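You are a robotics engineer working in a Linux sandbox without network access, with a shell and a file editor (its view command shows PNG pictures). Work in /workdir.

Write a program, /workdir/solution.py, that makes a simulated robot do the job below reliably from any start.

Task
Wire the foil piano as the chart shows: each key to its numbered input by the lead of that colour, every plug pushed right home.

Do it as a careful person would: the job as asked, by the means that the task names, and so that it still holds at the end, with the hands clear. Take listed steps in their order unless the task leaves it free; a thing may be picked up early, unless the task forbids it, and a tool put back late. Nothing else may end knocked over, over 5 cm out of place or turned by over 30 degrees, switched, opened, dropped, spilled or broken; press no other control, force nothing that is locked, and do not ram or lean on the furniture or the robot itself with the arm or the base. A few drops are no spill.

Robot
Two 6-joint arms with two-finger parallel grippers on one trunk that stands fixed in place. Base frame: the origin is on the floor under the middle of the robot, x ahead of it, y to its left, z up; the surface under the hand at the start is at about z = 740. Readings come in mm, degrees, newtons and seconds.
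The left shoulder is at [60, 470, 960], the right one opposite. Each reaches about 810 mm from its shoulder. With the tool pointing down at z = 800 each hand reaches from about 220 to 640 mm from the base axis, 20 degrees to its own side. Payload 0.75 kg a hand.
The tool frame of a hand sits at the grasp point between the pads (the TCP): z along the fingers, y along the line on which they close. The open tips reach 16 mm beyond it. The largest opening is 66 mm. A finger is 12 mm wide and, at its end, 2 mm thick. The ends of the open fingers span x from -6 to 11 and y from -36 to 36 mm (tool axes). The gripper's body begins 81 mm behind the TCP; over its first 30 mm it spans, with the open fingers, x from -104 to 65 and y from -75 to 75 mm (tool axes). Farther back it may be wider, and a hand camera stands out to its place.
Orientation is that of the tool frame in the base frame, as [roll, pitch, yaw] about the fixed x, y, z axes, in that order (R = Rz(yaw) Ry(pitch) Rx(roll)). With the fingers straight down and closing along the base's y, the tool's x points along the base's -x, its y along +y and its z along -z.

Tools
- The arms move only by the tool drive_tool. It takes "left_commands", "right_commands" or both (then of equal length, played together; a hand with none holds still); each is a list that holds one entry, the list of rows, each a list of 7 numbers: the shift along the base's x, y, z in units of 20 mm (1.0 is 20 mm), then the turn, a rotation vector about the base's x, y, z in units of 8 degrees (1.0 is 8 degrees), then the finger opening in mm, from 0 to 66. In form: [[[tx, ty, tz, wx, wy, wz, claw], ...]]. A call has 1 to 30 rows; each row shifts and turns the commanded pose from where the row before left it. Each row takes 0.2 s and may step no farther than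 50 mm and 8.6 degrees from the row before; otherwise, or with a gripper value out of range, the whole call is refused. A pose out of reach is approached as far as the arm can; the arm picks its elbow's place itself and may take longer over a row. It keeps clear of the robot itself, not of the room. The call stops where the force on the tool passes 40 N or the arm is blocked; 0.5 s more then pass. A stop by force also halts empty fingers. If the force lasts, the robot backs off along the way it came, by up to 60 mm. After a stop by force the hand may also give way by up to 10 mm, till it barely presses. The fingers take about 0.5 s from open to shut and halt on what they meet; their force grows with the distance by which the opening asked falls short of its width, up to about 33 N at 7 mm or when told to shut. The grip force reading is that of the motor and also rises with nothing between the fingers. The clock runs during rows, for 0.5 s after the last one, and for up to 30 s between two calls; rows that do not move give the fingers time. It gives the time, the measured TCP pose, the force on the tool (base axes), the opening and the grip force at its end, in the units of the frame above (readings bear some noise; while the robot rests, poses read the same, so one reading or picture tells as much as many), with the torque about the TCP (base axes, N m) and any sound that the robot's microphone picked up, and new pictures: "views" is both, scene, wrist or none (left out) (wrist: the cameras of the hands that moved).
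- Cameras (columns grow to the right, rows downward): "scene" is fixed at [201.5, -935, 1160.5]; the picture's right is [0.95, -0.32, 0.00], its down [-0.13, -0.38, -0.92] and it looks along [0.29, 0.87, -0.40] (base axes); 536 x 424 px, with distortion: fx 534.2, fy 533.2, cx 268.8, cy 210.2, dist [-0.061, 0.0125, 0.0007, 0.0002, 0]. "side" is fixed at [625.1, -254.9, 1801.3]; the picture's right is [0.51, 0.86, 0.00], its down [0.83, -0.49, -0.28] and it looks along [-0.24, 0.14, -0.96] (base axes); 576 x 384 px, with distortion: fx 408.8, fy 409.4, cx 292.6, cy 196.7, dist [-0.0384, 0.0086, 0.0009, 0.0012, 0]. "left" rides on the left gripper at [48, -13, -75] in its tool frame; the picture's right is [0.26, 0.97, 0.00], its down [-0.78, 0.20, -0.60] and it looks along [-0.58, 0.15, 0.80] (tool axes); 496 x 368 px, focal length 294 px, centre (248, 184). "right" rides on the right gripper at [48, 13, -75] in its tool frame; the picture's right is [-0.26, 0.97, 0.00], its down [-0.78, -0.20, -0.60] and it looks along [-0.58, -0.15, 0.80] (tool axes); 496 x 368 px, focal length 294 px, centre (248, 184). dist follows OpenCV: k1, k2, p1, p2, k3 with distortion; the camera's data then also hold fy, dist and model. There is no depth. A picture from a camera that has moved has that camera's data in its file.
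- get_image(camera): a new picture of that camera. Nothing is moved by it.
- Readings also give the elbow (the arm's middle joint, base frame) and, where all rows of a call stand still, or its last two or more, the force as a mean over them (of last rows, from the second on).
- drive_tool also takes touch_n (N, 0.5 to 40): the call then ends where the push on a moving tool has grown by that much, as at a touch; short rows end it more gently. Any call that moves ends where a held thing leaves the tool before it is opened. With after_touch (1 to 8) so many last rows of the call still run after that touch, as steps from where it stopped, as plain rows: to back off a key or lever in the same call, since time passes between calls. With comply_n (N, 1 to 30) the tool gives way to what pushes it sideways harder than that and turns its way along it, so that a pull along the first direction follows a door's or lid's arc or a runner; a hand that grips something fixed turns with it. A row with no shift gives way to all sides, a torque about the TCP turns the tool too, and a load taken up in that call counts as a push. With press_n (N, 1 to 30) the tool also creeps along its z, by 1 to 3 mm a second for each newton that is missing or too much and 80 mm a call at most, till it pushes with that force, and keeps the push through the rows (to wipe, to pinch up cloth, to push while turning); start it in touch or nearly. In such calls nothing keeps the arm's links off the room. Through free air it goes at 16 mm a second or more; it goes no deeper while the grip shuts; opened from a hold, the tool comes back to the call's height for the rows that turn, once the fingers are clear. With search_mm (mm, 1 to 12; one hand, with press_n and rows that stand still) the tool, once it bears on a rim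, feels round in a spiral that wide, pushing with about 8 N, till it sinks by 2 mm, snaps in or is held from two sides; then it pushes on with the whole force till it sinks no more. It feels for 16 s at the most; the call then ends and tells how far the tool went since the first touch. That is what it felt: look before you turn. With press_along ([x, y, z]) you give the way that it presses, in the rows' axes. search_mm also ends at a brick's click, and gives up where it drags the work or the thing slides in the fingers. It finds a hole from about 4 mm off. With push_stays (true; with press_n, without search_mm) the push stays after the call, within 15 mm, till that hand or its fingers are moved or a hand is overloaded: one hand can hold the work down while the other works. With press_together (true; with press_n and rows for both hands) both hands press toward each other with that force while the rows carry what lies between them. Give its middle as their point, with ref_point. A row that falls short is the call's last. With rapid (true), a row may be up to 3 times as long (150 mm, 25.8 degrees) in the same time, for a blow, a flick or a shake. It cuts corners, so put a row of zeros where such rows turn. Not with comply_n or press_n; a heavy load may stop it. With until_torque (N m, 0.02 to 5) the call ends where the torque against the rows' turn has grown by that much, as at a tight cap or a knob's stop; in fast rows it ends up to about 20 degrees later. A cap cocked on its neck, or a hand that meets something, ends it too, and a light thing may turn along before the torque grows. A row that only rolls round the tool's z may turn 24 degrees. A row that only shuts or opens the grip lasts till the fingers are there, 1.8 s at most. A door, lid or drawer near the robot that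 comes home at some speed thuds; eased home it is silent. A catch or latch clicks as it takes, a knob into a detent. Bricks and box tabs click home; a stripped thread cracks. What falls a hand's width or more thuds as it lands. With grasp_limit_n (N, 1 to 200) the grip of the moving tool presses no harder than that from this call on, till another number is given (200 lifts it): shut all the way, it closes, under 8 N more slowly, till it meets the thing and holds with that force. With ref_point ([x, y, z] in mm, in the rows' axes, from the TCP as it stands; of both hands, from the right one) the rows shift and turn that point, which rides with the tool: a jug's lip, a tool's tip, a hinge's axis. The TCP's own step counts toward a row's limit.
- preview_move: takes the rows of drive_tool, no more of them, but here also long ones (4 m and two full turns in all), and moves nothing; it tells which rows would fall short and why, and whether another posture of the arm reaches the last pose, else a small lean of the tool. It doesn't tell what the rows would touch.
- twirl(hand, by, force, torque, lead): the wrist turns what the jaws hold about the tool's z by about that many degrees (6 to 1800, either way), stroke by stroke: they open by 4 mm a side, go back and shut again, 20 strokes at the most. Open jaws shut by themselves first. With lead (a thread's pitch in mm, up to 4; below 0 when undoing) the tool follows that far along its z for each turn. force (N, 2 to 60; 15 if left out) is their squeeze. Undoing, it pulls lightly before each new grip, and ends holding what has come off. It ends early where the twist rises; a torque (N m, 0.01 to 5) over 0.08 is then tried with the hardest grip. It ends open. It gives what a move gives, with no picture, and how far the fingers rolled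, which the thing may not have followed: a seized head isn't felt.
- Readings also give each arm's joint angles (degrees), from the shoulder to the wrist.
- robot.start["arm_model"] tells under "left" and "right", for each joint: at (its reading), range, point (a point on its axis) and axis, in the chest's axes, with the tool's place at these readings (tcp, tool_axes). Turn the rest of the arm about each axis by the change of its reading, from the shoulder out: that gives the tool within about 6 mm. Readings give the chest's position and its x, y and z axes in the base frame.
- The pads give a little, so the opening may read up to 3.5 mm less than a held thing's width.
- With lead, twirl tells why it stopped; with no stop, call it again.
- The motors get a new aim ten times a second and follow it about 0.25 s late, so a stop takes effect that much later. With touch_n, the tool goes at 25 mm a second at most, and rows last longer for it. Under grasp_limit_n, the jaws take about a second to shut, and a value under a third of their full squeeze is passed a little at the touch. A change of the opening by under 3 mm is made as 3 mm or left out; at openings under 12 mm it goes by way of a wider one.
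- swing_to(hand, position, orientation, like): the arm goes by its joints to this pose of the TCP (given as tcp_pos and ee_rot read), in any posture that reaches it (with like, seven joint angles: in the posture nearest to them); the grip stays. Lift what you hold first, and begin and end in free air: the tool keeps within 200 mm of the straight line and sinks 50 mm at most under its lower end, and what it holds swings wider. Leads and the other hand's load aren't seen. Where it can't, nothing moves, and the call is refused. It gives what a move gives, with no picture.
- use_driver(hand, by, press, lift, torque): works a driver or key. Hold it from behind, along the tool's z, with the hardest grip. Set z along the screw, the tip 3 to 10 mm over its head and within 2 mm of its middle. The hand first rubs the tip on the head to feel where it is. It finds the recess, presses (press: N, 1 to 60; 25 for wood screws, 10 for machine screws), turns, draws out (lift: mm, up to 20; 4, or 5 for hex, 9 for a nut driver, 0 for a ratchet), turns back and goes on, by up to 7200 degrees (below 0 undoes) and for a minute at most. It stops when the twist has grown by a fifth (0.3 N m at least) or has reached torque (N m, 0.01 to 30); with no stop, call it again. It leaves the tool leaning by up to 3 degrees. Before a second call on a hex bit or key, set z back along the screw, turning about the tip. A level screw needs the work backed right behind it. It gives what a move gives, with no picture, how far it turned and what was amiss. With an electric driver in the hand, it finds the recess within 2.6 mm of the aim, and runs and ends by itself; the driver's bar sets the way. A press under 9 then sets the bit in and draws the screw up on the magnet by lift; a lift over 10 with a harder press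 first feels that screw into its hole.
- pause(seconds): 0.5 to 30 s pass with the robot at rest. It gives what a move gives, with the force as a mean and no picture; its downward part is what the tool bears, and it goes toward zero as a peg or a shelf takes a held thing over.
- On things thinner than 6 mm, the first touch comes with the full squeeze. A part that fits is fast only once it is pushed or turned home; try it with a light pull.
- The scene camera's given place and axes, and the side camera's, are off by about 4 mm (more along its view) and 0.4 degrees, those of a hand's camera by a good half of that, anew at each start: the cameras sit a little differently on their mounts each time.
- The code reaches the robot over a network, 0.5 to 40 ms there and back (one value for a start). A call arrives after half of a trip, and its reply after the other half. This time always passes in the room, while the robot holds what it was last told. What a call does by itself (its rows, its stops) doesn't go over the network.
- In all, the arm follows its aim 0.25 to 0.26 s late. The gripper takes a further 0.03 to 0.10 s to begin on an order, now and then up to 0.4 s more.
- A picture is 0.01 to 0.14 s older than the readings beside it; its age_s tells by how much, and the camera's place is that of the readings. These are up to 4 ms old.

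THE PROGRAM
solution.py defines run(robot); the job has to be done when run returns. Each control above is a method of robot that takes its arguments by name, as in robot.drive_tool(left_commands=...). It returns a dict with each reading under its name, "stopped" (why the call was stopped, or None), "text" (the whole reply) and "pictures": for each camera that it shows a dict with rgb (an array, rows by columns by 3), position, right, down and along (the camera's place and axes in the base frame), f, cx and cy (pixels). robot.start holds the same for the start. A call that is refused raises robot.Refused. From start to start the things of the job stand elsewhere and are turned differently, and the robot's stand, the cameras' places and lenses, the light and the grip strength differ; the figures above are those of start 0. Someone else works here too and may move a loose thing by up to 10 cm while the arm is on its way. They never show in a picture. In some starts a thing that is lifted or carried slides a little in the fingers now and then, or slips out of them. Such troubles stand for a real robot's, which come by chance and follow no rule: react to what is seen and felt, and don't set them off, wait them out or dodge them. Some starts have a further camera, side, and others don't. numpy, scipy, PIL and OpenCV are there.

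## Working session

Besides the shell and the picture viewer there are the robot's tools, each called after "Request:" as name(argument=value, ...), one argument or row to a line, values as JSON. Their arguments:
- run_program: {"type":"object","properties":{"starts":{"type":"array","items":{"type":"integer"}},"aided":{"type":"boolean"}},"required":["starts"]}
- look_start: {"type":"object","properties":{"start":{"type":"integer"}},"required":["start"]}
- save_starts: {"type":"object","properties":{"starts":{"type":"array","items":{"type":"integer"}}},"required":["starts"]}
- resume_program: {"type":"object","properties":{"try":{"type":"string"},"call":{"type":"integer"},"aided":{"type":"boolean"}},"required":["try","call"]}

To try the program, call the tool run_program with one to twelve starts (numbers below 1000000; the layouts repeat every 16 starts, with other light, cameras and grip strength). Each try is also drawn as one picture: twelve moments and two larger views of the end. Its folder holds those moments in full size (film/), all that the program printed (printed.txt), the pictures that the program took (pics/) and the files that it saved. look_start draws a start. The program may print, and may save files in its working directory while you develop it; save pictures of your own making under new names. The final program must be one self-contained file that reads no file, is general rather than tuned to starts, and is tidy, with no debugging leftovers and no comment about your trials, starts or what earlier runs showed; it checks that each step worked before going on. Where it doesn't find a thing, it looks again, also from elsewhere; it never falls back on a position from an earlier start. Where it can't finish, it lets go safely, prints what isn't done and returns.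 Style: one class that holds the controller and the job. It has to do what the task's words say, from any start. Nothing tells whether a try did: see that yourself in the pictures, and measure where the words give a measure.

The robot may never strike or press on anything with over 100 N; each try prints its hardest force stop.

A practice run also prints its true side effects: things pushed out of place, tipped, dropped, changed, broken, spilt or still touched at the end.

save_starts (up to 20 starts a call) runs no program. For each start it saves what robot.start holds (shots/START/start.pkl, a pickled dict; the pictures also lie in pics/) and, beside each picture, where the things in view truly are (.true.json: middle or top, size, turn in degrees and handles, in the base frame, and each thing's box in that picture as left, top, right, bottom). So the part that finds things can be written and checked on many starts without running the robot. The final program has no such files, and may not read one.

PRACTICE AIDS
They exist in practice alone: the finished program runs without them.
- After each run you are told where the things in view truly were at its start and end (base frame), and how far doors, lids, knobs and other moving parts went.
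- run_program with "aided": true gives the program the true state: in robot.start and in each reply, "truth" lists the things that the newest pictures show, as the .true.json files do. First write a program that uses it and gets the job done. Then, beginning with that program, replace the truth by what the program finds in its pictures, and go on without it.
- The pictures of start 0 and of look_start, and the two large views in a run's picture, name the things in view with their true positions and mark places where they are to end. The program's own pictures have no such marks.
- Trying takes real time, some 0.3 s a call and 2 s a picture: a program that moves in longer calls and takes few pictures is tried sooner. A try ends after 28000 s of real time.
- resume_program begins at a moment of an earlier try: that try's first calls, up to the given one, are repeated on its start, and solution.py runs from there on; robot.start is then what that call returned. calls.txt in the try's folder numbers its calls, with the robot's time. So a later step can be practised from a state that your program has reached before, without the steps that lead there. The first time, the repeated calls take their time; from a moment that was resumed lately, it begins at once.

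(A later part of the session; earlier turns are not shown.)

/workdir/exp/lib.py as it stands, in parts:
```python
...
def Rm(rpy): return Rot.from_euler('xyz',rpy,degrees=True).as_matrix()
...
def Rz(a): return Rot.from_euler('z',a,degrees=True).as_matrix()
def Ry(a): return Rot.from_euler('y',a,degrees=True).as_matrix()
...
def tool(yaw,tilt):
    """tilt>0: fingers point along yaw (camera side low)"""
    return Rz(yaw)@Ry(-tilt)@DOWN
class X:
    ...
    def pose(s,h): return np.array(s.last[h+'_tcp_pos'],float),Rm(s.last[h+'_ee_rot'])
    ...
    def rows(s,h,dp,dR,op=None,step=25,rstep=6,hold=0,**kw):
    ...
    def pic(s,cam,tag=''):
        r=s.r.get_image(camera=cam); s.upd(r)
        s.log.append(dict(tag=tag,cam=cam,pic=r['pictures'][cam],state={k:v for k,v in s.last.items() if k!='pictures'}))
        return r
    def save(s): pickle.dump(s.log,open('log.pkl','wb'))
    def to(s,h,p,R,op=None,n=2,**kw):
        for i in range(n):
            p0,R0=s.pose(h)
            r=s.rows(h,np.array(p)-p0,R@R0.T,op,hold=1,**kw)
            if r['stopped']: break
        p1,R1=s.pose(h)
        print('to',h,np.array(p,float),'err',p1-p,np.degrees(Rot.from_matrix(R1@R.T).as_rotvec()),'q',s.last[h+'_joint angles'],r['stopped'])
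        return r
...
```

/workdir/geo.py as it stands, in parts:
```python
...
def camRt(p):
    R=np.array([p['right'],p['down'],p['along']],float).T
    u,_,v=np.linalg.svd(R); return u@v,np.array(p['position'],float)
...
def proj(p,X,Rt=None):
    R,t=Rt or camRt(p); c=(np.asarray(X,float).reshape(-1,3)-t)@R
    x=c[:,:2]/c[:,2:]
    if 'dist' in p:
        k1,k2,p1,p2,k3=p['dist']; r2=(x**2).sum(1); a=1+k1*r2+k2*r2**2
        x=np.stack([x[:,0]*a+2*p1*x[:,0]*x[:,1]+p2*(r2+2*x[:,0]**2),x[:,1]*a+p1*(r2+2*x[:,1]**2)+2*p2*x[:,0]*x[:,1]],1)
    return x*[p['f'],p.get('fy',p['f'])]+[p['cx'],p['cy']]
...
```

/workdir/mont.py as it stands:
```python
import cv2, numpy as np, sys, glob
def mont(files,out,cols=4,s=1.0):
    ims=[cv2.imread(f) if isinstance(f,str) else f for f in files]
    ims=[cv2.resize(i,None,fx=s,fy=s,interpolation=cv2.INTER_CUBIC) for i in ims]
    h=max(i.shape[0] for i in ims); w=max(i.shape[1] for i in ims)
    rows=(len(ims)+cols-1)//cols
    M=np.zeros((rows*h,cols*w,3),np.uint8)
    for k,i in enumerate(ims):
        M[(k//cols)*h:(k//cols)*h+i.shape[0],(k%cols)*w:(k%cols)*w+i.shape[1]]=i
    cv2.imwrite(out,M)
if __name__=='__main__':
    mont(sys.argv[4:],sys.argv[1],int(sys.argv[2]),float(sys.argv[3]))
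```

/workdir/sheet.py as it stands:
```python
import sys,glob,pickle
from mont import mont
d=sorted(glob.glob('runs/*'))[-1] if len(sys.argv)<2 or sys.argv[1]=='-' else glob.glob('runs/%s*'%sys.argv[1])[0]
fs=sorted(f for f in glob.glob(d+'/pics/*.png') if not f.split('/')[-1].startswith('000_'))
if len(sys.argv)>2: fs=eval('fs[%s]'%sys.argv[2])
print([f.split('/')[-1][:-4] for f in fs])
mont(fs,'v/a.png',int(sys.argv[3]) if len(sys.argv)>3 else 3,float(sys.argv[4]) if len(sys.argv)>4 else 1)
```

View /workdir/v/a.png

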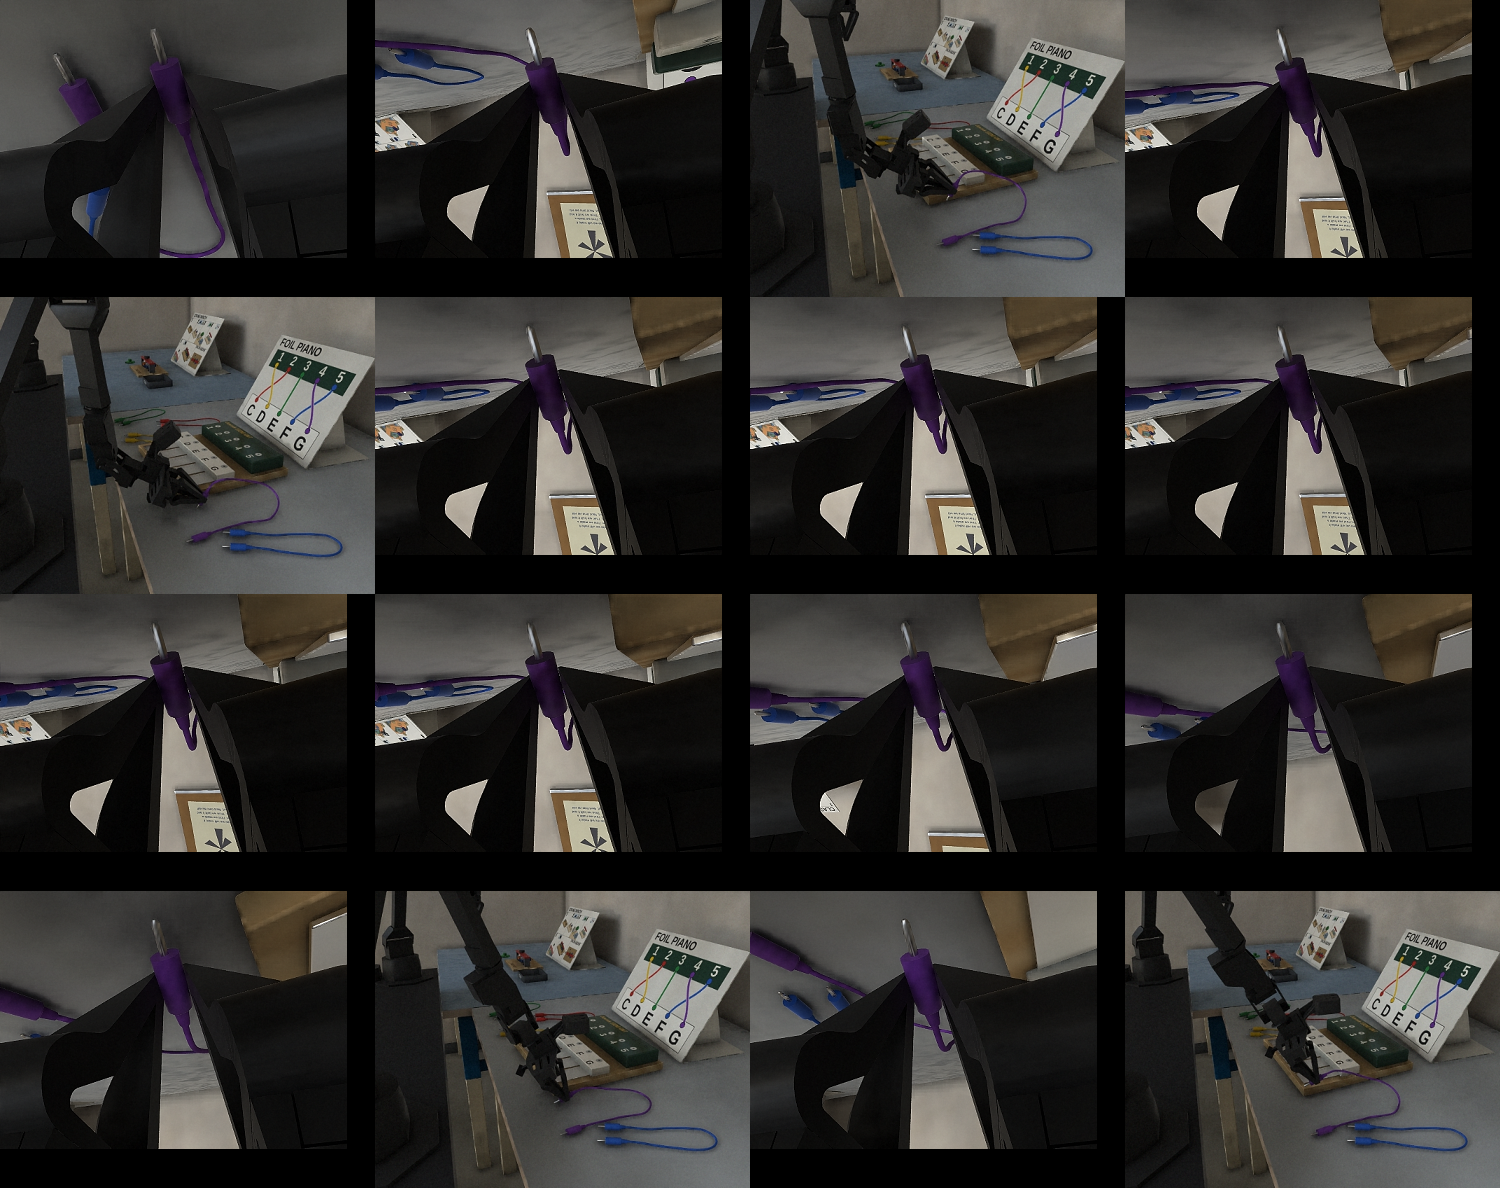

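```bash
cd /workdir; sed -n 9,16p runs/005*/calls.txt | tr '\n' ';'; cat > exp/e5.py <<'E'
def run(robot):
    x=X(robot); h='right'; x.op[h]=0
    def plug(tag,pic=True):
        if pic: x.pic(h)
        p,R=x.pose(h)
        ts=[t for t in x.last['truth'] if t['name']=='purple plug']
        t=min(ts,key=lambda t:np.linalg.norm(t['centre']-p))
        print(tag,'plug',t['centre'],'tilt',t['tilt'],'in hand',R.T@(t['centre']-p),'tcp',p,'pitch',x.last[h+'_ee_rot'][1],'F',x.last[h+'_wrist_force'],'g',x.last[h+'_opening'],x.last[h+'_grasp_force'])
    x.rows(h,[0,0,0],np.eye(3),hold=3,grasp_limit_n=4); plug('light')
    f=Rz(-15)@np.array([1.,0,0]); ax=Rz(-15)@np.array([0,1.,0])
    x.rows(h,-f*8,np.eye(3),step=2); plug('back')
    for i in range(7):
        x.rows(h,-f*5+[0,0,-2.5],np.eye(3),step=2); plug('back')
    for i in range(3):
        p,R=x.pose(h)
        x.rows(h,[0,0,-1],Rot.from_rotvec(np.radians(11)*ax).as_matrix(),rstep=3,ref_point=[float(a) for a in R@[0,0,10]]); plug('rot')
E
cat exp/lib.py exp/e5.py > solution.py
```

```text
9 15.5 s drive_tool;10 15.5 s get_image;11 15.5 s get_image;12 19.3 s drive_tool;13 19.3 s get_image;14 19.3 s get_image;15 20.6 s drive_tool;16 20.6 s get_image;
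```

Request:
resume_program(
  try="005_start0",
  call=12,
  aided=true,
)

```text
start 0: the program ran to its end; ended at 33 s after 24 calls; force stops 0; side effects: pn purple lead a is still touched; picture: runs/006_start0/film.png
truly, at the start (base frame, mm): red patch lead middle [581.0, 135.0, 743.0]; red plug middle [478.0, 174.0, 746.0], turned 80.0 degrees; red plug middle [471.0, 134.0, 746.0], turned 80.0 degrees; yellow patch lead middle [452.0, 32.0, 743.0]; yellow plug middle [359.0, 90.0, 746.0], turned 69.0 degrees; yellow plug middle [344.0, 52.0, 746.0], turned 69.0 degrees; green patch lead middle [443.0, 263.0, 743.0]; green plug middle [338.0, 231.0, 746.0], turned 117.0 degrees; green plug middle [356.0, 196.0, 746.0], turned 117.0 degrees; blue patch lead middle [544.0, -499.0, 743.0]; blue plug middle [452.0, -439.0, 746.0], turned 67.0 degrees; blue plug middle [436.0, -475.0, 746.0], turned 67.0 degrees; purple patch lead middle [485.0, -388.0, 743.0]; purple plug middle [375.0, -386.0, 746.0], turned 99.0 degrees; purple plug middle [382.0, -425.0, 746.0], turned 99.0 degrees; foil piano middle [509.0, -148.0, 767.0], turned -84.0 degrees
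truly, at the end (base frame, mm): red patch lead middle [581.0, 135.0, 743.0]; red plug middle [478.0, 174.0, 746.0], turned 80.0 degrees; red plug middle [471.0, 134.0, 746.0], turned 80.0 degrees; yellow patch lead middle [452.0, 32.0, 743.0]; yellow plug middle [359.0, 90.0, 746.0], turned 69.0 degrees; yellow plug middle [344.0, 52.0, 746.0], turned 69.0 degrees; green patch lead middle [443.0, 263.0, 743.0]; green plug middle [338.0, 231.0, 746.0], turned 117.0 degrees; green plug middle [356.0, 196.0, 746.0], turned 117.0 degrees; blue patch lead middle [544.0, -499.0, 743.0]; blue plug middle [452.0, -439.0, 746.0], turned 67.0 degrees; blue plug middle [436.0, -475.0, 746.0], turned 67.0 degrees; purple patch lead middle [493.0, -377.0, 746.0]; purple plug middle [391.0, -330.0, 750.0], turned 80.0 degrees; purple plug middle [382.0, -425.0, 746.0], turned 100.0 degrees; foil piano middle [509.0, -148.0, 767.0], turned -84.0 degrees
light plug [424.0, -336.0, 762.0] tilt 29 in hand [6.5 5.3 8.1] tcp [ 418.7 -340.   771.6] pitch 62.1 F [-0.8, -0.6, 1.0] g 11.8 5.5
back plug [421.0, -334.0, 763.0] tilt 29 in hand [5.8 5.4 8.2] tcp [ 415.2 -338.   772. ] pitch 62.1 F [0.8, 0.6, -0.7] g 11.8 5.6
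back plug [416.0, -332.0, 763.0] tilt 29 in hand [6.  5.5 7.7] tcp [ 410.7 -336.3  771.9] pitch 62.2 F [1.8, 0.0, 0.3] g 11.8 5.9
back plug [413.0, -330.0, 763.0] tilt 28 in hand [6.1 5.9 7.8] tcp [ 407.5 -334.6  772. ] pitch 62.5 F [1.6, 0.1, 2.9] g 11.8 5.7
back plug [411.0, -330.0, 763.0] tilt 28 in hand [5.8 4.9 7.9] tcp [ 405.5 -333.6  771.8] pitch 62.8 F [3.0, -0.3, 4.6] g 11.8 6.3
back plug [411.0, -330.0, 763.0] tilt 28 in hand [5.5 5.2 8.3] tcp [ 404.9 -333.7  771.7] pitch 62.8 F [2.4, -0.9, 6.0] g 11.8 5.6
back plug [408.0, -328.0, 763.0] tilt 28 in hand [5.8 5.8 8. ] tcp [ 402.1 -332.4  771.8] pitch 62.8 F [3.4, -0.3, 5.6] g 11.8 5.8
back plug [404.0, -327.0, 762.0] tilt 28 in hand [5.8 5.6 8.1] tcp [ 398.1 -331.1  770.9] pitch 63.0 F [4.0, -1.3, 8.1] g 11.8 6.0
back plug [404.0, -327.0, 762.0] tilt 29 in hand [5.6 5.6 8.2] tcp [ 397.9 -331.   770.7] pitch 63.0 F [3.6, -1.6, 6.5] g 11.8 5.7
rot plug [399.0, -325.0, 757.0] tilt 50 in hand [3.  4.7 8.6] tcp [ 393.2 -328.1  764.8] pitch 51.0 F [2.3, 0.8, 2.7] g 11.8 6.1
rot plug [393.0, -328.0, 753.0] tilt 63 in hand [3.1 4.1 8.6] tcp [ 389.1 -330.9  761.7] pitch 39.3 F [-0.2, 0.6, -1.5] g 11.8 5.6
rot plug [391.0, -330.0, 750.0] tilt 74 in hand [2.2 3.  8.9] tcp [ 388.2 -332.   759. ] pitch 27.9 F [-0.8, 0.4, -1.8] g 11.8 5.3
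```

```bash
cd /workdir; sed -n 4,7p runs/005*/calls.txt | tr '\n' ';'; cat > exp/e6.py <<'E'
def run(robot):
    x=X(robot); h='right'; x.op[h]=0
    def plug(tag,pic=True):
        if pic: x.pic(h)
        p,R=x.pose(h)
        ts=[t for t in x.last['truth'] if t['name']=='purple plug']
        t=min(ts,key=lambda t:np.linalg.norm(t['centre']-p))
        print(tag,'plug',t['centre'],'tilt',t['tilt'],'in hand',R.T@(t['centre']-p),'tcp',p,'pitch',x.last[h+'_ee_rot'][1],'F',x.last[h+'_wrist_force'],'g',x.last[h+'_opening'],x.last[h+'_grasp_force'],[ (t['centre'],t['yaw']) for t in x.last['truth'] if 'piano' in t['name']])
    W=np.array([379.2,-252.1,0]); f=Rz(186)@np.array([1.,0,0]); Z=np.array([0,0,1.])
    def pose(psi,t,gap=0):
        R=tool(186,t); G=W+f*(28*np.sin(np.radians(psi))+2+gap)+Z*(749+28*np.cos(np.radians(psi)))
        return G-R@[3,0,9],R
    x.to(h,[360,-300,830],tool(95,0),n=1)
    p,R=pose(50,40,10)
    x.to(h,p+Z*50,R,n=1); plug('over'); x.pic('scene')
    x.to(h,p,R,n=2); plug('down'); x.pic('scene')
    x.rows(h,[0,0,0],np.eye(3),hold=3,grasp_limit_n=2); plug('light')
    for psi,t in ((50,40),(35,37),(22,33),(10,30),(0,28)):
        q,Q=pose(psi,t)
        x.rows(h,q-p,Q@R.T,step=2); p,R=q,Q; plug('psi%d'%psi)
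    x.pic('scene')
    x.rows(h,[0,0,0],np.eye(3),hold=3,grasp_limit_n=200)
    x.rows(h,f*10+[0,0,60],np.eye(3)); plug('lift')
    x.to(h,[440,-250,870],tool(110,28),n=1)
    x.to(h,[505,-252,830],tool(35,28),n=2); plug('overG'); x.pic('scene'); x.pic('side')
    x.save()
E
cat exp/lib.py exp/e6.py > solution.py
```

```text
4 9.2 s drive_tool;5 9.2 s get_image;6 10.5 s drive_tool;7 12.6 s drive_tool;
```

Request:
resume_program(
  try="005_start0",
  call=6,
  aided=true,
)

```text
start 0: the program ran to its end; ended at 39 s after 30 calls; force stops 0; side effects: pn purple lead a is still touched; picture: runs/007_start0/film.png
truly, at the start (base frame, mm): red patch lead middle [581.0, 135.0, 743.0]; red plug middle [478.0, 174.0, 746.0], turned 80.0 degrees; red plug middle [471.0, 134.0, 746.0], turned 80.0 degrees; yellow patch lead middle [452.0, 32.0, 743.0]; yellow plug middle [359.0, 90.0, 746.0], turned 69.0 degrees; yellow plug middle [344.0, 52.0, 746.0], turned 69.0 degrees; green patch lead middle [443.0, 263.0, 743.0]; green plug middle [338.0, 231.0, 746.0], turned 117.0 degrees; green plug middle [356.0, 196.0, 746.0], turned 117.0 degrees; blue patch lead middle [544.0, -499.0, 743.0]; blue plug middle [452.0, -439.0, 746.0], turned 67.0 degrees; blue plug middle [436.0, -475.0, 746.0], turned 67.0 degrees; purple patch lead middle [485.0, -388.0, 743.0]; purple plug middle [375.0, -386.0, 746.0], turned 99.0 degrees; purple plug middle [382.0, -425.0, 746.0], turned 99.0 degrees; foil piano middle [509.0, -148.0, 767.0], turned -84.0 degrees
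truly, at the end (base frame, mm): red patch lead middle [581.0, 135.0, 743.0]; red plug middle [478.0, 174.0, 746.0], turned 80.0 degrees; red plug middle [471.0, 134.0, 746.0], turned 80.0 degrees; yellow patch lead middle [452.0, 32.0, 743.0]; yellow plug middle [359.0, 90.0, 746.0], turned 69.0 degrees; yellow plug middle [344.0, 52.0, 746.0], turned 69.0 degrees; green patch lead middle [443.0, 263.0, 743.0]; green plug middle [338.0, 231.0, 746.0], turned 117.0 degrees; green plug middle [356.0, 196.0, 746.0], turned 117.0 degrees; blue patch lead middle [544.0, -499.0, 743.0]; blue plug middle [452.0, -439.0, 746.0], turned 67.0 degrees; blue plug middle [436.0, -475.0, 746.0], turned 67.0 degrees; purple patch lead middle [458.0, -277.0, 789.0]; purple plug middle [502.0, -247.0, 820.0], turned 137.0 degrees; purple plug middle [383.0, -419.0, 746.0], turned -22.0 degrees; foil piano middle [509.0, -148.0, 767.0], turned -84.0 degrees
to right [ 360. -300.  830.] err [ 5.6 -4.4  5.2] [ 1.7  1.  -0.7] q [27.3, 13.4, 0.0, 119.3, 2.6, 47.6, -68.8] None
to right [ 349.4 -255.2  825.8] err [ 0.2  0.6 -0.1] [ 0.3  1.2 -0.6] q [28.3, 39.4, 0.0, 87.0, 15.2, 92.2, -162.0] None
over plug [347.0, -255.0, 814.0] tilt 50 in hand [ 5.7  0.2 10.5] tcp [ 349.6 -254.6  825.7] pitch 41.2 F [-2.8, -1.2, 0.5] g 11.1 33.2 [([509.0, -148.0, 767.0], -84.0)]
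to right [ 349.4 -255.2  775.8] err [1.5 0.8 0.3] [ 0.1 -0.2  0.2] q [28.7, 44.9, 0.0, 87.2, 14.3, 85.6, -163.5] None
down plug [349.0, -255.0, 764.0] tilt 51 in hand [ 6.2  0.4 10.5] tcp [ 350.9 -254.4  776.1] pitch 39.8 F [-0.1, -0.7, 1.1] g 11.1 33.5 [([509.0, -148.0, 767.0], -84.0)]
light plug [347.0, -256.0, 762.0] tilt 51 in hand [ 6.2  0.9 10.6] tcp [ 348.9 -254.9  774.1] pitch 39.8 F [0.7, -0.1, 0.3] g 11.8 4.6 [([509.0, -148.0, 767.0], -84.0)]
psi50 plug [353.0, -254.0, 763.0] tilt 51 in hand [ 5.8  1.1 10.3] tcp [ 355.  -252.6  774.6] pitch 39.9 F [-2.2, -2.4, 1.1] g 11.8 4.5 [([509.0, -148.0, 767.0], -84.0)]
psi35 plug [358.0, -254.0, 760.0] tilt 53 in hand [ 6.5  0.6 10.4] tcp [ 359.3 -253.2  772.2] pitch 38.2 F [2.6, 0.8, -2.9] g 11.8 4.6 [([509.0, -148.0, 767.0], -84.0)]
psi22 plug [363.0, -254.0, 764.0] tilt 38 in hand [ 5.8  0.9 10. ] tcp [ 363.7 -252.9  775.5] pitch 34.5 F [0.9, 1.3, -2.0] g 11.8 2.9 [([509.0, -148.0, 767.0], -84.0)]
psi10 plug [369.0, -253.0, 766.0] tilt 19 in hand [5.3 0.  8.9] tcp [ 369.1 -252.9  776.4] pitch 31.4 F [0.9, 0.4, -2.0] g 11.8 4.1 [([509.0, -148.0, 767.0], -84.0)]
psi0 plug [370.0, -253.0, 766.0] tilt 15 in hand [5.4 0.4 9.4] tcp [ 370.  -252.5  776.9] pitch 30.3 F [-0.8, -0.7, -0.8] g 11.8 3.8 [([509.0, -148.0, 767.0], -84.0)]
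lift plug [369.0, -253.0, 827.0] tilt 16 in hand [5.3 0.3 9.4] tcp [ 368.8 -252.7  837.8] pitch 28.7 F [2.0, 1.3, -0.5] g 11.1 32.7 [([509.0, -148.0, 767.0], -84.0)]
to right [ 440. -250.  870.] err [-2.8  3.3 -1.4] [-2.1  1.   0.8] q [19.0, 25.3, 0.0, 96.5, 29.6, 64.0, -106.1] None
to right [ 505. -252.  830.] err [-2.1  3.1  0.1] [-0.  -0.   0.2] q [24.6, 24.8, 0.0, 107.3, 13.8, 21.0, -22.4] None
overG plug [502.0, -247.0, 820.0] tilt 16 in hand [4.4 2.1 9.1] tcp [ 502.9 -248.9  830.1] pitch 28.0 F [-2.1, -1.2, 0.3] g 11.1 33.0 [([509.0, -148.0, 767.0], -84.0)]
```

```bash
cd /workdir; python3 sheet.py - -15: 4 0.8
```

```text
['012_right', '013_scene', '016_right', '017_scene', '019_right', '021_right', '023_right', '026_right', '028_right', '030_right', '031_scene', '034_right', '039_right', '040_scene', '041_side']
```

View /workdir/v/a.png

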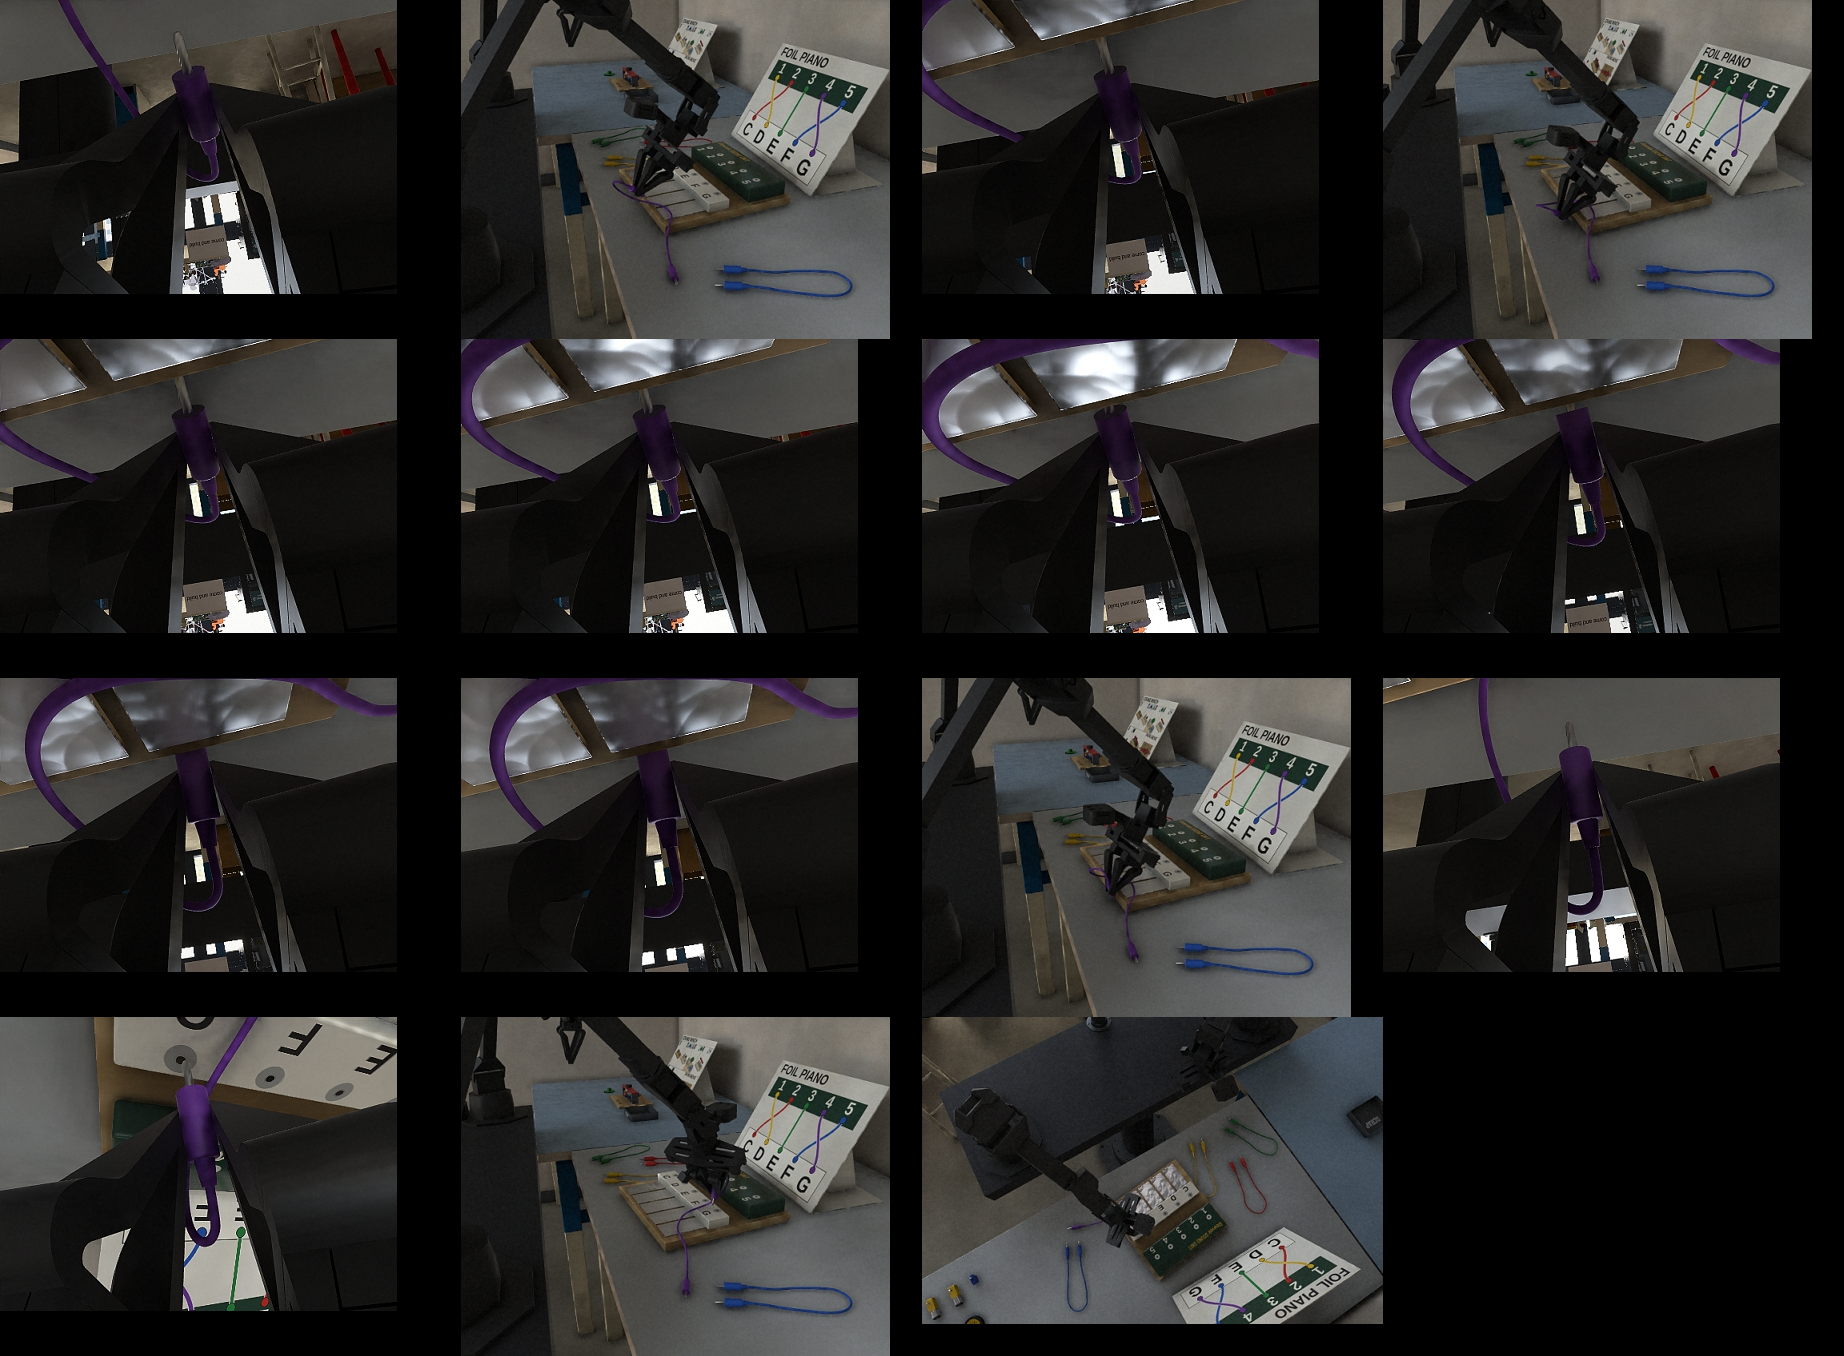

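```bash
cd /workdir; cat >> exp/lib.py <<'E'
def Rx(a): return Rot.from_euler('x',a,degrees=True).as_matrix()
R0=np.array([[0,0,1.],[0,1,0],[-1,0,0]])
LO=np.array([-175,-104,2,-175,-105,-175.]); HI=np.array([175,70,178,175,126,175.])
def fk(h,q):
    s=1 if h=='right' else -1
    A=Rz(s*q[0]); B=A@Ry(q[1]); C=A@Ry(q[1]+q[2]-90)
    w=np.array([60,-470*s,960])+B@[60,0,300]+C@[300,0,0]
    R=C@Rx(s*q[3])@Ry(q[4])@Rx(s*q[5])@R0
    return w+199.7*R[:,2],R
def ik(h,p,R):
    s=1 if h=='right' else -1
    w=p-199.7*R[:,2]-[60,-470*s,960]; d=np.linalg.norm(w); L=np.hypot(60,300)
    if d>L+299: return None
    az=np.degrees(np.arctan2(w[1],w[0])); el=np.degrees(np.arcsin(w[2]/d))
    a=np.degrees(np.arccos((L*L+d*d-300**2)/(2*L*d))); b=np.degrees(np.arccos((300**2+d*d-L*L)/(600*d)))
    q2=90-el-a-np.degrees(np.arctan2(60,300)); q4=90-q2-(el-b)
    M=(Rz(az)@Ry(q2+q4-90)).T@R@R0.T
    e=Rot.from_matrix(M).as_euler('XYX',degrees=True)
    return np.array([s*az,q2,q4,s*e[0],e[1],s*e[2]])
E
cat > exp/e7.py <<'E'
def run(robot):
    x=X(robot); rng=np.random.default_rng(1)
    t=[t for t in robot.start['truth'] if 'piano' in t['name']][0]
    c=np.array(t['centre']); B=Rz(t['yaw']+90); x.log.append(t)
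    for h,o in (('right','left'),('left','right')):
        s=1 if h=='right' else -1
        x.to(o,[250,400*s,1020],tool(0,0),n=1)
        cam=np.array([48,13*s,-75.]); ray=np.array([-0.58,-0.15*s,0.8])+np.array([-0.78,-0.2*s,-0.6])*(-0.3); ray/=np.linalg.norm(ray)
        P=[]
        while len(P)<22:
            yaw=rng.uniform(-70,190)*s; tilt=rng.uniform(-30,30); R=tool(yaw,tilt)
            aim=c+B@[rng.uniform(20,50),rng.uniform(-80,30)*s,20]
            p=aim-R@ray*rng.uniform(170,290)-R@cam
            q=ik(h,p,R)
            if q is None or (q<LO+8).any() or (q>HI-4).any() or q[4]<20 or abs(q[3])>80 or p[2]<850 or (p+R@[-104,0,-96])[0]>c[0]+170 or q[2]<12: continue
            P.append((q[5],p,R))
        P.sort(key=lambda a:-a[0])
        x.to(h,P[0][1]*[1,1,0]+[0,0,960],tool(0,0),n=1)
        for _,p,R in P:
            p0,Ra=x.pose(h)
            x.rows(h,p-p0,R@Ra.T,hold=1); x.pic(h)
    x.save()
E
cat exp/lib.py exp/e7.py > solution.py; python3 - <<'E'
import sys; sys.path.insert(0,'exp')
from lib import *
L=pickle.load(open('runs/002_start0/log.pkl','rb'))
for l in L[4:]:
    st=l['state']
    for h in ('right',):
        q=np.delete(st[h+'_joint angles'],2); p,R=fk(h,q); print(p-st[h+'_tcp_pos'],np.degrees(Rot.from_matrix(R@Rm(st[h+'_ee_rot']).T).as_rotvec()), ik(h,np.array(st[h+'_tcp_pos']),Rm(st[h+'_ee_rot']))-q)
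h='left';q=np.delete(st[h+'_joint angles'],2); p,R=fk(h,q); print(p-st[h+'_tcp_pos'],ik(h,np.array(st[h+'_tcp_pos']),Rm(st[h+'_ee_rot']))-q)
E
```

```text
[ 0.3  0.5 -0.3] [ 0.1  0.1 -0. ] [ 0.  -0.1  0.1 -0.1 -0.  -0. ]
[ 0.4 -0.2 -0.5] [0. 0. 0.] [ 0.  -0.3  0.5 -0.  -0.2  0. ]
Traceback (most recent call last):
  File "<stdin>", line 7, in <module>
TypeError: unsupported operand type(s) for -: 'NoneType' and 'float'
```

Request:
run_program(
  starts=[1,7,30],
  aided=true,
)

```text
start 1: the program ran to its end; ended at 92 s after 92 calls; force stops 0; side effects: none; picture: runs/008_start1/film.png
truly, at the start (base frame, mm): red patch lead middle [569.0, 294.0, 744.0]; red plug middle [462.0, 306.0, 749.0], turned 95.0 degrees; red plug middle [461.0, 263.0, 746.0], turned 100.0 degrees; yellow patch lead middle [407.0, 287.0, 743.0]; yellow plug middle [301.0, 256.0, 746.0], turned 117.0 degrees; yellow plug middle [319.0, 220.0, 746.0], turned 117.0 degrees; green patch lead middle [555.0, 400.0, 743.0]; green plug middle [454.0, 415.0, 746.0], turned 89.0 degrees; green plug middle [440.0, 379.0, 746.0], turned 98.0 degrees; blue patch lead middle [555.0, -300.0, 743.0]; blue plug middle [450.0, -270.0, 746.0], turned 84.0 degrees; blue plug middle [446.0, -309.0, 746.0], turned 84.0 degrees; purple patch lead middle [527.0, -228.0, 743.0]; purple plug middle [426.0, -185.0, 746.0], turned 77.0 degrees; purple plug middle [417.0, -224.0, 746.0], turned 77.0 degrees; foil piano middle [403.0, -1.0, 766.0], turned -94.0 degrees
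truly, at the end (base frame, mm): red patch lead middle [569.0, 294.0, 744.0]; red plug middle [462.0, 306.0, 749.0], turned 95.0 degrees; red plug middle [461.0, 263.0, 746.0], turned 100.0 degrees; yellow patch lead middle [407.0, 287.0, 743.0]; yellow plug middle [301.0, 256.0, 746.0], turned 117.0 degrees; yellow plug middle [319.0, 220.0, 746.0], turned 117.0 degrees; green patch lead middle [555.0, 400.0, 743.0]; green plug middle [454.0, 415.0, 746.0], turned 89.0 degrees; green plug middle [440.0, 379.0, 746.0], turned 98.0 degrees; blue patch lead middle [555.0, -300.0, 743.0]; blue plug middle [450.0, -270.0, 746.0], turned 84.0 degrees; blue plug middle [446.0, -309.0, 746.0], turned 84.0 degrees; purple patch lead middle [527.0, -228.0, 743.0]; purple plug middle [426.0, -185.0, 746.0], turned 77.0 degrees; purple plug middle [417.0, -224.0, 746.0], turned 77.0 degrees; foil piano middle [403.0, -1.0, 766.0], turned -94.0 degrees
to left [ 250.  400. 1020.] err [ 1.1 -0.7  5.2] [-0.3 -0.2 -0.2] q [20.2, -29.6, 0.0, 124.4, 0.2, 84.9, 19.9] None
to right [403.5 -28.5 960. ] err [-4.4  1.  -0.7] [-0.2 -0.   0.1] q [52.6, 47.3, 0.0, 35.1, -0.1, 97.8, 52.4] None
to right [ 250. -400. 1020.] err [ 1.6  5.7 20.4] [-2.3  1.6 -0.1] q [23.0, -27.4, 0.0, 120.0, -1.5, 89.8, 23.0] None
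to left [417.   47.8 960. ] err [-0.5  1.8 -8.4] [ 0.6  0.3 -0. ] q [49.7, 44.9, 0.0, 41.0, -0.1, 94.7, 49.7] None

start 7: the program ran to its end; ended at 86 s after 93 calls; force stops 0; side effects: none; picture: runs/008_start7/film.png
truly, at the start (base frame, mm): red patch lead middle [520.0, 241.0, 743.0]; red plug middle [412.0, 266.0, 746.0], turned 88.0 degrees; red plug middle [411.0, 226.0, 746.0], turned 88.0 degrees; yellow patch lead middle [441.0, 161.0, 743.0]; yellow plug middle [331.0, 162.0, 746.0], turned 100.0 degrees; yellow plug middle [338.0, 123.0, 746.0], turned 100.0 degrees; green patch lead middle [467.0, 396.0, 743.0]; green plug middle [359.0, 381.0, 746.0], turned 108.0 degrees; green plug middle [371.0, 343.0, 746.0], turned 108.0 degrees; blue patch lead middle [515.0, -485.0, 743.0]; blue plug middle [440.0, -405.0, 746.0], turned 54.0 degrees; blue plug middle [416.0, -437.0, 746.0], turned 54.0 degrees; purple patch lead middle [449.0, -281.0, 743.0]; purple plug middle [339.0, -278.0, 746.0], turned 99.0 degrees; purple plug middle [346.0, -318.0, 746.0], turned 99.0 degrees; foil piano middle [421.0, -53.0, 766.0], turned -86.0 degrees
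truly, at the end (base frame, mm): red patch lead middle [520.0, 241.0, 743.0]; red plug middle [412.0, 266.0, 746.0], turned 88.0 degrees; red plug middle [411.0, 226.0, 746.0], turned 88.0 degrees; yellow patch lead middle [441.0, 161.0, 743.0]; yellow plug middle [331.0, 162.0, 746.0], turned 100.0 degrees; yellow plug middle [338.0, 123.0, 746.0], turned 100.0 degrees; green patch lead middle [467.0, 396.0, 743.0]; green plug middle [359.0, 381.0, 746.0], turned 108.0 degrees; green plug middle [371.0, 343.0, 746.0], turned 108.0 degrees; blue patch lead middle [515.0, -485.0, 743.0]; blue plug middle [440.0, -405.0, 746.0], turned 54.0 degrees; blue plug middle [416.0, -437.0, 746.0], turned 54.0 degrees; purple patch lead middle [449.0, -281.0, 743.0]; purple plug middle [339.0, -278.0, 746.0], turned 99.0 degrees; purple plug middle [346.0, -318.0, 746.0], turned 99.0 degrees; foil piano middle [421.0, -53.0, 766.0], turned -86.0 degrees
to left [ 250.  400. 1020.] err [ 2.1 -1.1  5.2] [-0.6 -0.3  0.1] q [19.9, -29.4, 0.0, 124.4, 0.4, 84.7, 20.0] None
to right [417.  -38.6 960. ] err [-3.2 -0.3 -5.1] [-0.3  0.1  0.4] q [50.6, 47.5, 0.0, 35.7, -0.1, 97.2, 50.2] None
to right [ 250. -400. 1020.] err [ 153.   280.4 -100.2] [   5.9    1.4 -141.4] q [46.1, 26.3, 0.0, 79.9, -1.2, 69.2, -172.0] None
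to left [345.2 -56.1 960. ] err [ 7.2 41.5  3.1] [ 1.2 -0.3  1.6] q [59.2, 55.2, 0.0, 19.2, -0.9, 106.5, 60.5] None

start 30: the program ran to its end; ended at 99 s after 93 calls; force stops 0; side effects: none; picture: runs/008_start30/film.png
truly, at the start (base frame, mm): red patch lead middle [532.0, 252.0, 743.0]; red plug middle [427.0, 284.0, 746.0], turned 83.0 degrees; red plug middle [422.0, 244.0, 746.0], turned 83.0 degrees; yellow patch lead middle [399.0, 209.0, 743.0]; yellow plug middle [294.0, 244.0, 746.0], turned 85.0 degrees; yellow plug middle [290.0, 204.0, 746.0], turned 85.0 degrees; green patch lead middle [399.0, 335.0, 743.0]; green plug middle [313.0, 401.0, 746.0], turned 60.0 degrees; green plug middle [293.0, 367.0, 746.0], turned 60.0 degrees; blue patch lead middle [574.0, -351.0, 743.0]; blue plug middle [469.0, -319.0, 746.0], turned 83.0 degrees; blue plug middle [464.0, -359.0, 746.0], turned 83.0 degrees; purple patch lead middle [410.0, -199.0, 743.0]; purple plug middle [301.0, -184.0, 746.0], turned 93.0 degrees; purple plug middle [303.0, -224.0, 746.0], turned 93.0 degrees; foil piano middle [408.0, -18.0, 766.0], turned -89.0 degrees
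truly, at the end (base frame, mm): red patch lead middle [532.0, 252.0, 743.0]; red plug middle [427.0, 284.0, 746.0], turned 83.0 degrees; red plug middle [422.0, 244.0, 746.0], turned 83.0 degrees; yellow patch lead middle [399.0, 209.0, 743.0]; yellow plug middle [294.0, 244.0, 746.0], turned 85.0 degrees; yellow plug middle [290.0, 204.0, 746.0], turned 85.0 degrees; green patch lead middle [399.0, 335.0, 743.0]; green plug middle [313.0, 401.0, 746.0], turned 60.0 degrees; green plug middle [293.0, 367.0, 746.0], turned 60.0 degrees; blue patch lead middle [574.0, -351.0, 743.0]; blue plug middle [469.0, -319.0, 746.0], turned 83.0 degrees; blue plug middle [464.0, -359.0, 746.0], turned 83.0 degrees; purple patch lead middle [410.0, -199.0, 743.0]; purple plug middle [301.0, -184.0, 746.0], turned 93.0 degrees; purple plug middle [303.0, -224.0, 746.0], turned 93.0 degrees; foil piano middle [408.0, -18.0, 766.0], turned -89.0 degrees
to left [ 250.  400. 1020.] err [ 0.2 -1.2  4.5] [-0.4 -0.3 -0. ] q [20.2, -29.8, 0.0, 124.7, 0.3, 84.7, 20.2] None
to right [423.6 -58.  960. ] err [ 2.7 -2.6  0.6] [-0.4  0.3  0.1] q [48.2, 44.4, 0.0, 40.3, -0.1, 95.8, 48.0] None
to right [ 250. -400. 1020.] err [1.9 1.4 4.3] [-0.6  1.   0.5] q [20.6, -28.3, 0.0, 123.8, -0.2, 85.8, 20.0] None
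to left [415.7  32.9 960. ] err [ 3.1 -0.3 -6.2] [ 0.4  0.3 -0.2] q [50.7, 51.8, 0.0, 27.6, 0.0, 101.1, 50.4] None
```

```bash
cd /workdir; cat > rings.py <<'E'
from geo import *
from scipy.optimize import least_squares
def zones(res,rh=2.4,rr=7.4,ro=9.6,soft=0.5):
    n=int(np.ceil(ro/res)); g=np.arange(-n,n+1)*res; r=np.hypot(*np.meshgrid(g,g))
    w=np.clip((ro-r)/res+.5,0,1)
    s=lambda r0:1/(1+np.exp((r-r0)/soft*2))
    B=np.stack([s(rh),s(rr)-s(rh),1-s(rr)])
    G=np.einsum('aij,bij,ij->ab',B,B,w)
    return B*w,np.linalg.inv(G),w
def response(g,res,soft=0.5):
    B,Gi,w=zones(res,soft=soft); g=g.astype(np.float32)-g.mean()
    f=lambda k,im:cv2.filter2D(im,-1,k.astype(np.float32))
    m=np.stack([f(b,g) for b in B]); c=np.einsum('ab,bij->aij',Gi,m)
    s1=f(w,g); s2=f(w,g*g); tot=s2-s1*s1/w.sum()
    return 1-(s2-(c*m).sum(0)+w.sum()*4)/(tot+w.sum()*4),c
def patch(p,Rt,X,half,res):
    n=int(round(half/res)); g=np.arange(-n,n+1)*res; A,B=np.meshgrid(g,g,indexing='ij')
    uv=proj(p,np.stack([X[0]+A,X[1]+B,A*0+X[2]],-1),Rt).reshape(2*n+1,2*n+1,2).astype(np.float32)
    gray=cv2.cvtColor(p['rgb'],cv2.COLOR_RGB2GRAY).astype(np.float32)
    return cv2.remap(gray,uv[...,0],uv[...,1],cv2.INTER_CUBIC,borderMode=cv2.BORDER_REPLICATE),g
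def find(p,Rt,X,key,reach,res=0.4):
    d=np.linalg.norm(X-Rt[1]); im,g=patch(p,Rt,X,reach+10,res)
    R2,c=response(im,res,max(.4,d/p['f']*0.9))
    ok=(c[1]>c[0]+8)&((c[2]>c[0]+25)&(c[2]>c[1]-15) if key else (c[1]>c[2]+10))
    S=np.where(ok,R2,0); S[np.hypot(*np.meshgrid(g,g))>reach]=0
    i,j=np.unravel_index(S.argmax(),S.shape)
    if S[i,j]<.72: return None
    sub=lambda a,b,c:0.5*(a-c)/min(a-2*b+c,-1e-6)
    di,dj=sub(*R2[i-1:i+2,j]),sub(*R2[i,j-1:j+2])
    if max(abs(di),abs(dj))>1: return None
    Y=X+[g[i]+di*res,g[j]+dj*res,0]; uv=proj(p,Y,Rt)[0]
    h,w=p['rgb'].shape[:2]; m=8*p['f']/d
    if not(m<uv[0]<w-m and m*.7<uv[1]<h-m*.7): return None
    return uv,S[i,j]
def sockets(ka=-10,kz=780,ia=78,iz=792): return np.array([[ka,b,kz] for b in (100,50,0,-50,-100)]+[[ia,b,iz] for b in (100,50,0,-50,-100)],float)
def Rz(a): return Rot.from_euler('z',a,degrees=True).as_matrix()
def pert(Rt,v): return Rot.from_rotvec(np.radians(v[3:])).as_matrix()@Rt[0],Rt[1]+v[:3]
def observe(p,t):
    X=sockets()@Rz(t['yaw']+90).T+[*t['centre'][:2],0]; Rt0=camRt(p); Rt=Rt0
    for reach in (22,5,3):
        ob={}
        for i in range(10):
            if (X[i]-Rt[1])@Rt[0][:,2]<40: continue
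            r=find(p,Rt,X[i],i<5,reach,.8 if reach>10 else .4)
            if r: ob[i]=r[0]
        if len(ob)<3: return None
        ids=list(ob); U=np.array([ob[i] for i in ids])
        s=least_squares(lambda v:np.r_[(proj(p,X[ids],pert(Rt0,v))-U).ravel()/.5,v/[10,10,10,4,4,4]],np.zeros(6),loss='soft_l1')
        Rt=pert(Rt0,s.x)
    return ob,s.x,np.abs(s.fun[:-6]).max()*.5
E
cat > cal1.py <<'E'
from rings import *
D=[]
for d in sorted(glob.glob('runs/008*')):
    L=pickle.load(open(d+'/log.pkl','rb')); t=L[0]
    for l in L[1:]:
        r=observe(l['pic'],t)
        if r is None: continue
        pic={k:v for k,v in l['pic'].items() if k!='rgb'}
        D.append(dict(run=d,t=t,h=l['cam'],pic=pic,ob=r[0],v=r[1],st=l['state']))
        if d.endswith('t1'): print(l['cam'],len(r[0]),r[1],round(r[2],2))
pickle.dump(D,open('cal.pkl','wb')); print(len(D))
E
time python3 cal1.py
```

```text
right 5 [ 1.86  3.28 -5.63 -1.1  -0.9  -0.88] 1.92
right 5 [-1.03  7.12 -9.34 -2.16 -0.94 -0.81] 2.1
right 8 [ 1.63  2.16 -1.07  0.14 -0.33 -0.34] 2.31
right 6 [-7.64  4.21 -8.98 -1.22 -2.42 -0.93] 1.89
right 9 [2.69 0.77 1.09 0.85 0.39 0.04] 1.1
right 6 [ 6.68  1.34 -3.58 -0.09  0.85 -0.88] 2.09
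right 9 [ 3.23  0.26 -1.81  0.94  0.6   0.28] 1.84
right 7 [ 4.55 -2.09 -2.58  1.38  1.2   0.57] 3.2
right 6 [-9.    0.09 -8.8   0.07 -3.05 -0.56] 2.87
right 8 [ 6.58 -1.65 -6.75  1.07  0.5   0.58] 0.42
right 7 [  1.46  -4.23 -10.15   1.2   -0.52  -0.12] 1.13
right 6 [ 4.69 -1.   -5.4   1.34  0.94  0.9 ] 1.48
right 9 [ -1.23   2.51 -10.23   0.63  -0.49  -0.34] 1.37
right 10 [-4.55 -2.19 -7.35  1.05 -1.95 -0.65] 2.09
right 7 [ 0.78 -1.21 -6.31  0.83 -0.4  -0.96] 2.5
right 6 [-4.62  2.35 -9.84  0.73 -1.08 -0.78] 0.86
right 10 [ -4.89   2.19 -12.4    0.54  -0.86  -0.75] 0.67
right 6 [-11.63  -1.51  -7.17   1.08  -2.97  -1.65] 2.09
right 7 [-13.23  -1.61  -4.56   0.89  -3.96  -1.45] 3.36
right 10 [ -8.5   -2.34 -10.73   0.93  -1.94  -1.15] 1.12
right 6 [-4.77  0.66 -4.37  0.3  -1.57 -1.42] 4.51
right 4 [ 0.13 -2.82 -5.37  2.3  -0.53  0.64] 1.49
left 3 [-3.45 -7.58 -8.82  1.45 -0.06  0.2 ] 0.27
left 6 [-6.25  6.09  1.76 -3.06 -0.04 -1.51] 2.14
left 7 [-2.19 -1.47  2.23 -1.16  1.83 -0.54] 2.42
left 6 [ 2.66 -2.71  4.35 -1.53  2.13 -0.34] 2.75
left 5 [-0.04 -3.33  5.1  -1.16  2.16  0.33] 1.17
left 6 [ 1.46 -3.52  5.8  -1.32  2.19  0.29] 1.21
left 5 [ 6.1  -5.2   1.36 -0.71  2.36 -0.18] 1.42
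left 5 [ 3.17 -4.71  0.7  -0.77  1.61  0.2 ] 2.2
left 5 [-4.22 -7.21  2.66 -0.78  0.63  1.29] 2.58
left 9 [ 2.49  0.91  5.88 -2.2   2.06 -0.43] 0.83
left 8 [ 4.89  0.03  4.13 -2.37  1.97 -0.13] 1.6
left 3 [-2.81  3.07  3.4  -2.83  0.61 -0.58] 0.16
left 8 [ 3.53  0.93  0.6  -2.74  1.59 -0.12] 2.57
left 6 [-0.49 -0.02 -0.54 -2.7   0.67  0.2 ] 2.16
left 7 [ 3.6   6.45 -6.02 -4.26  1.02 -0.93] 1.46
left 7 [ 3.07  0.61 -4.22 -3.08 -0.45  0.39] 0.65
left 6 [ 2.9   1.77 -2.7  -3.26 -0.18  0.39] 1.32
left 8 [-8.47  2.69 -4.91 -3.78 -2.03  1.38] 0.56
left 7 [-9.09  3.17 -3.05 -3.72 -1.26 -0.35] 1.98
left 6 [-6.13  5.16 -4.65 -4.01 -0.12 -0.58] 2.13
left 7 [-11.3    3.87  -2.66  -3.62  -1.65  -0.44] 1.9
130
real	0m17.948s
user	0m18.163s
sys	0m0.733s
```

```bash
cd /workdir; cat > cal2.py <<'E'
from rings import *
D=[d for d in pickle.load(open('cal.pkl','rb')) if len(d['ob'])>=6]
def fit(d,g):
    t=d['t']; X=sockets(*g)@Rz(t['yaw']+90).T+[*t['centre'][:2],0]; ids=list(d['ob']); U=np.array([d['ob'][i] for i in ids]); Rt0=camRt(d['pic'])
    s=least_squares(lambda v:np.r_[(proj(d['pic'],X[ids],pert(Rt0,v))-U).ravel()/.2,v/[10,10,10,3,3,3]],d['v'])
    return s.fun,s.x
for run in sorted({d['run'] for d in D}):
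    DD=[d for d in D if d['run']==run]
    s=least_squares(lambda g:np.concatenate([fit(d,[g[0],g[1],78,792])[0] for d in DD]),[-10,780],diff_step=1e-4,loss='soft_l1')
    r=np.concatenate([fit(d,[*s.x,78,792])[0][:-6] for d in DD])*.2
    print(run,s.x,r.std(),np.abs(r).max())
E
time python3 cal2.py
```

```text
runs/008_start1 [-13.15 781.44] 0.05472523637724666 0.4634389290241927
runs/008_start30 [-13.02 780.37] 0.06236121656601883 0.4179227891510777
runs/008_start7 [-12.97 780.39] 0.04639187814679098 0.42412473814503926
real	0m6.955s
user	0m7.006s
sys	0m0.063s
```

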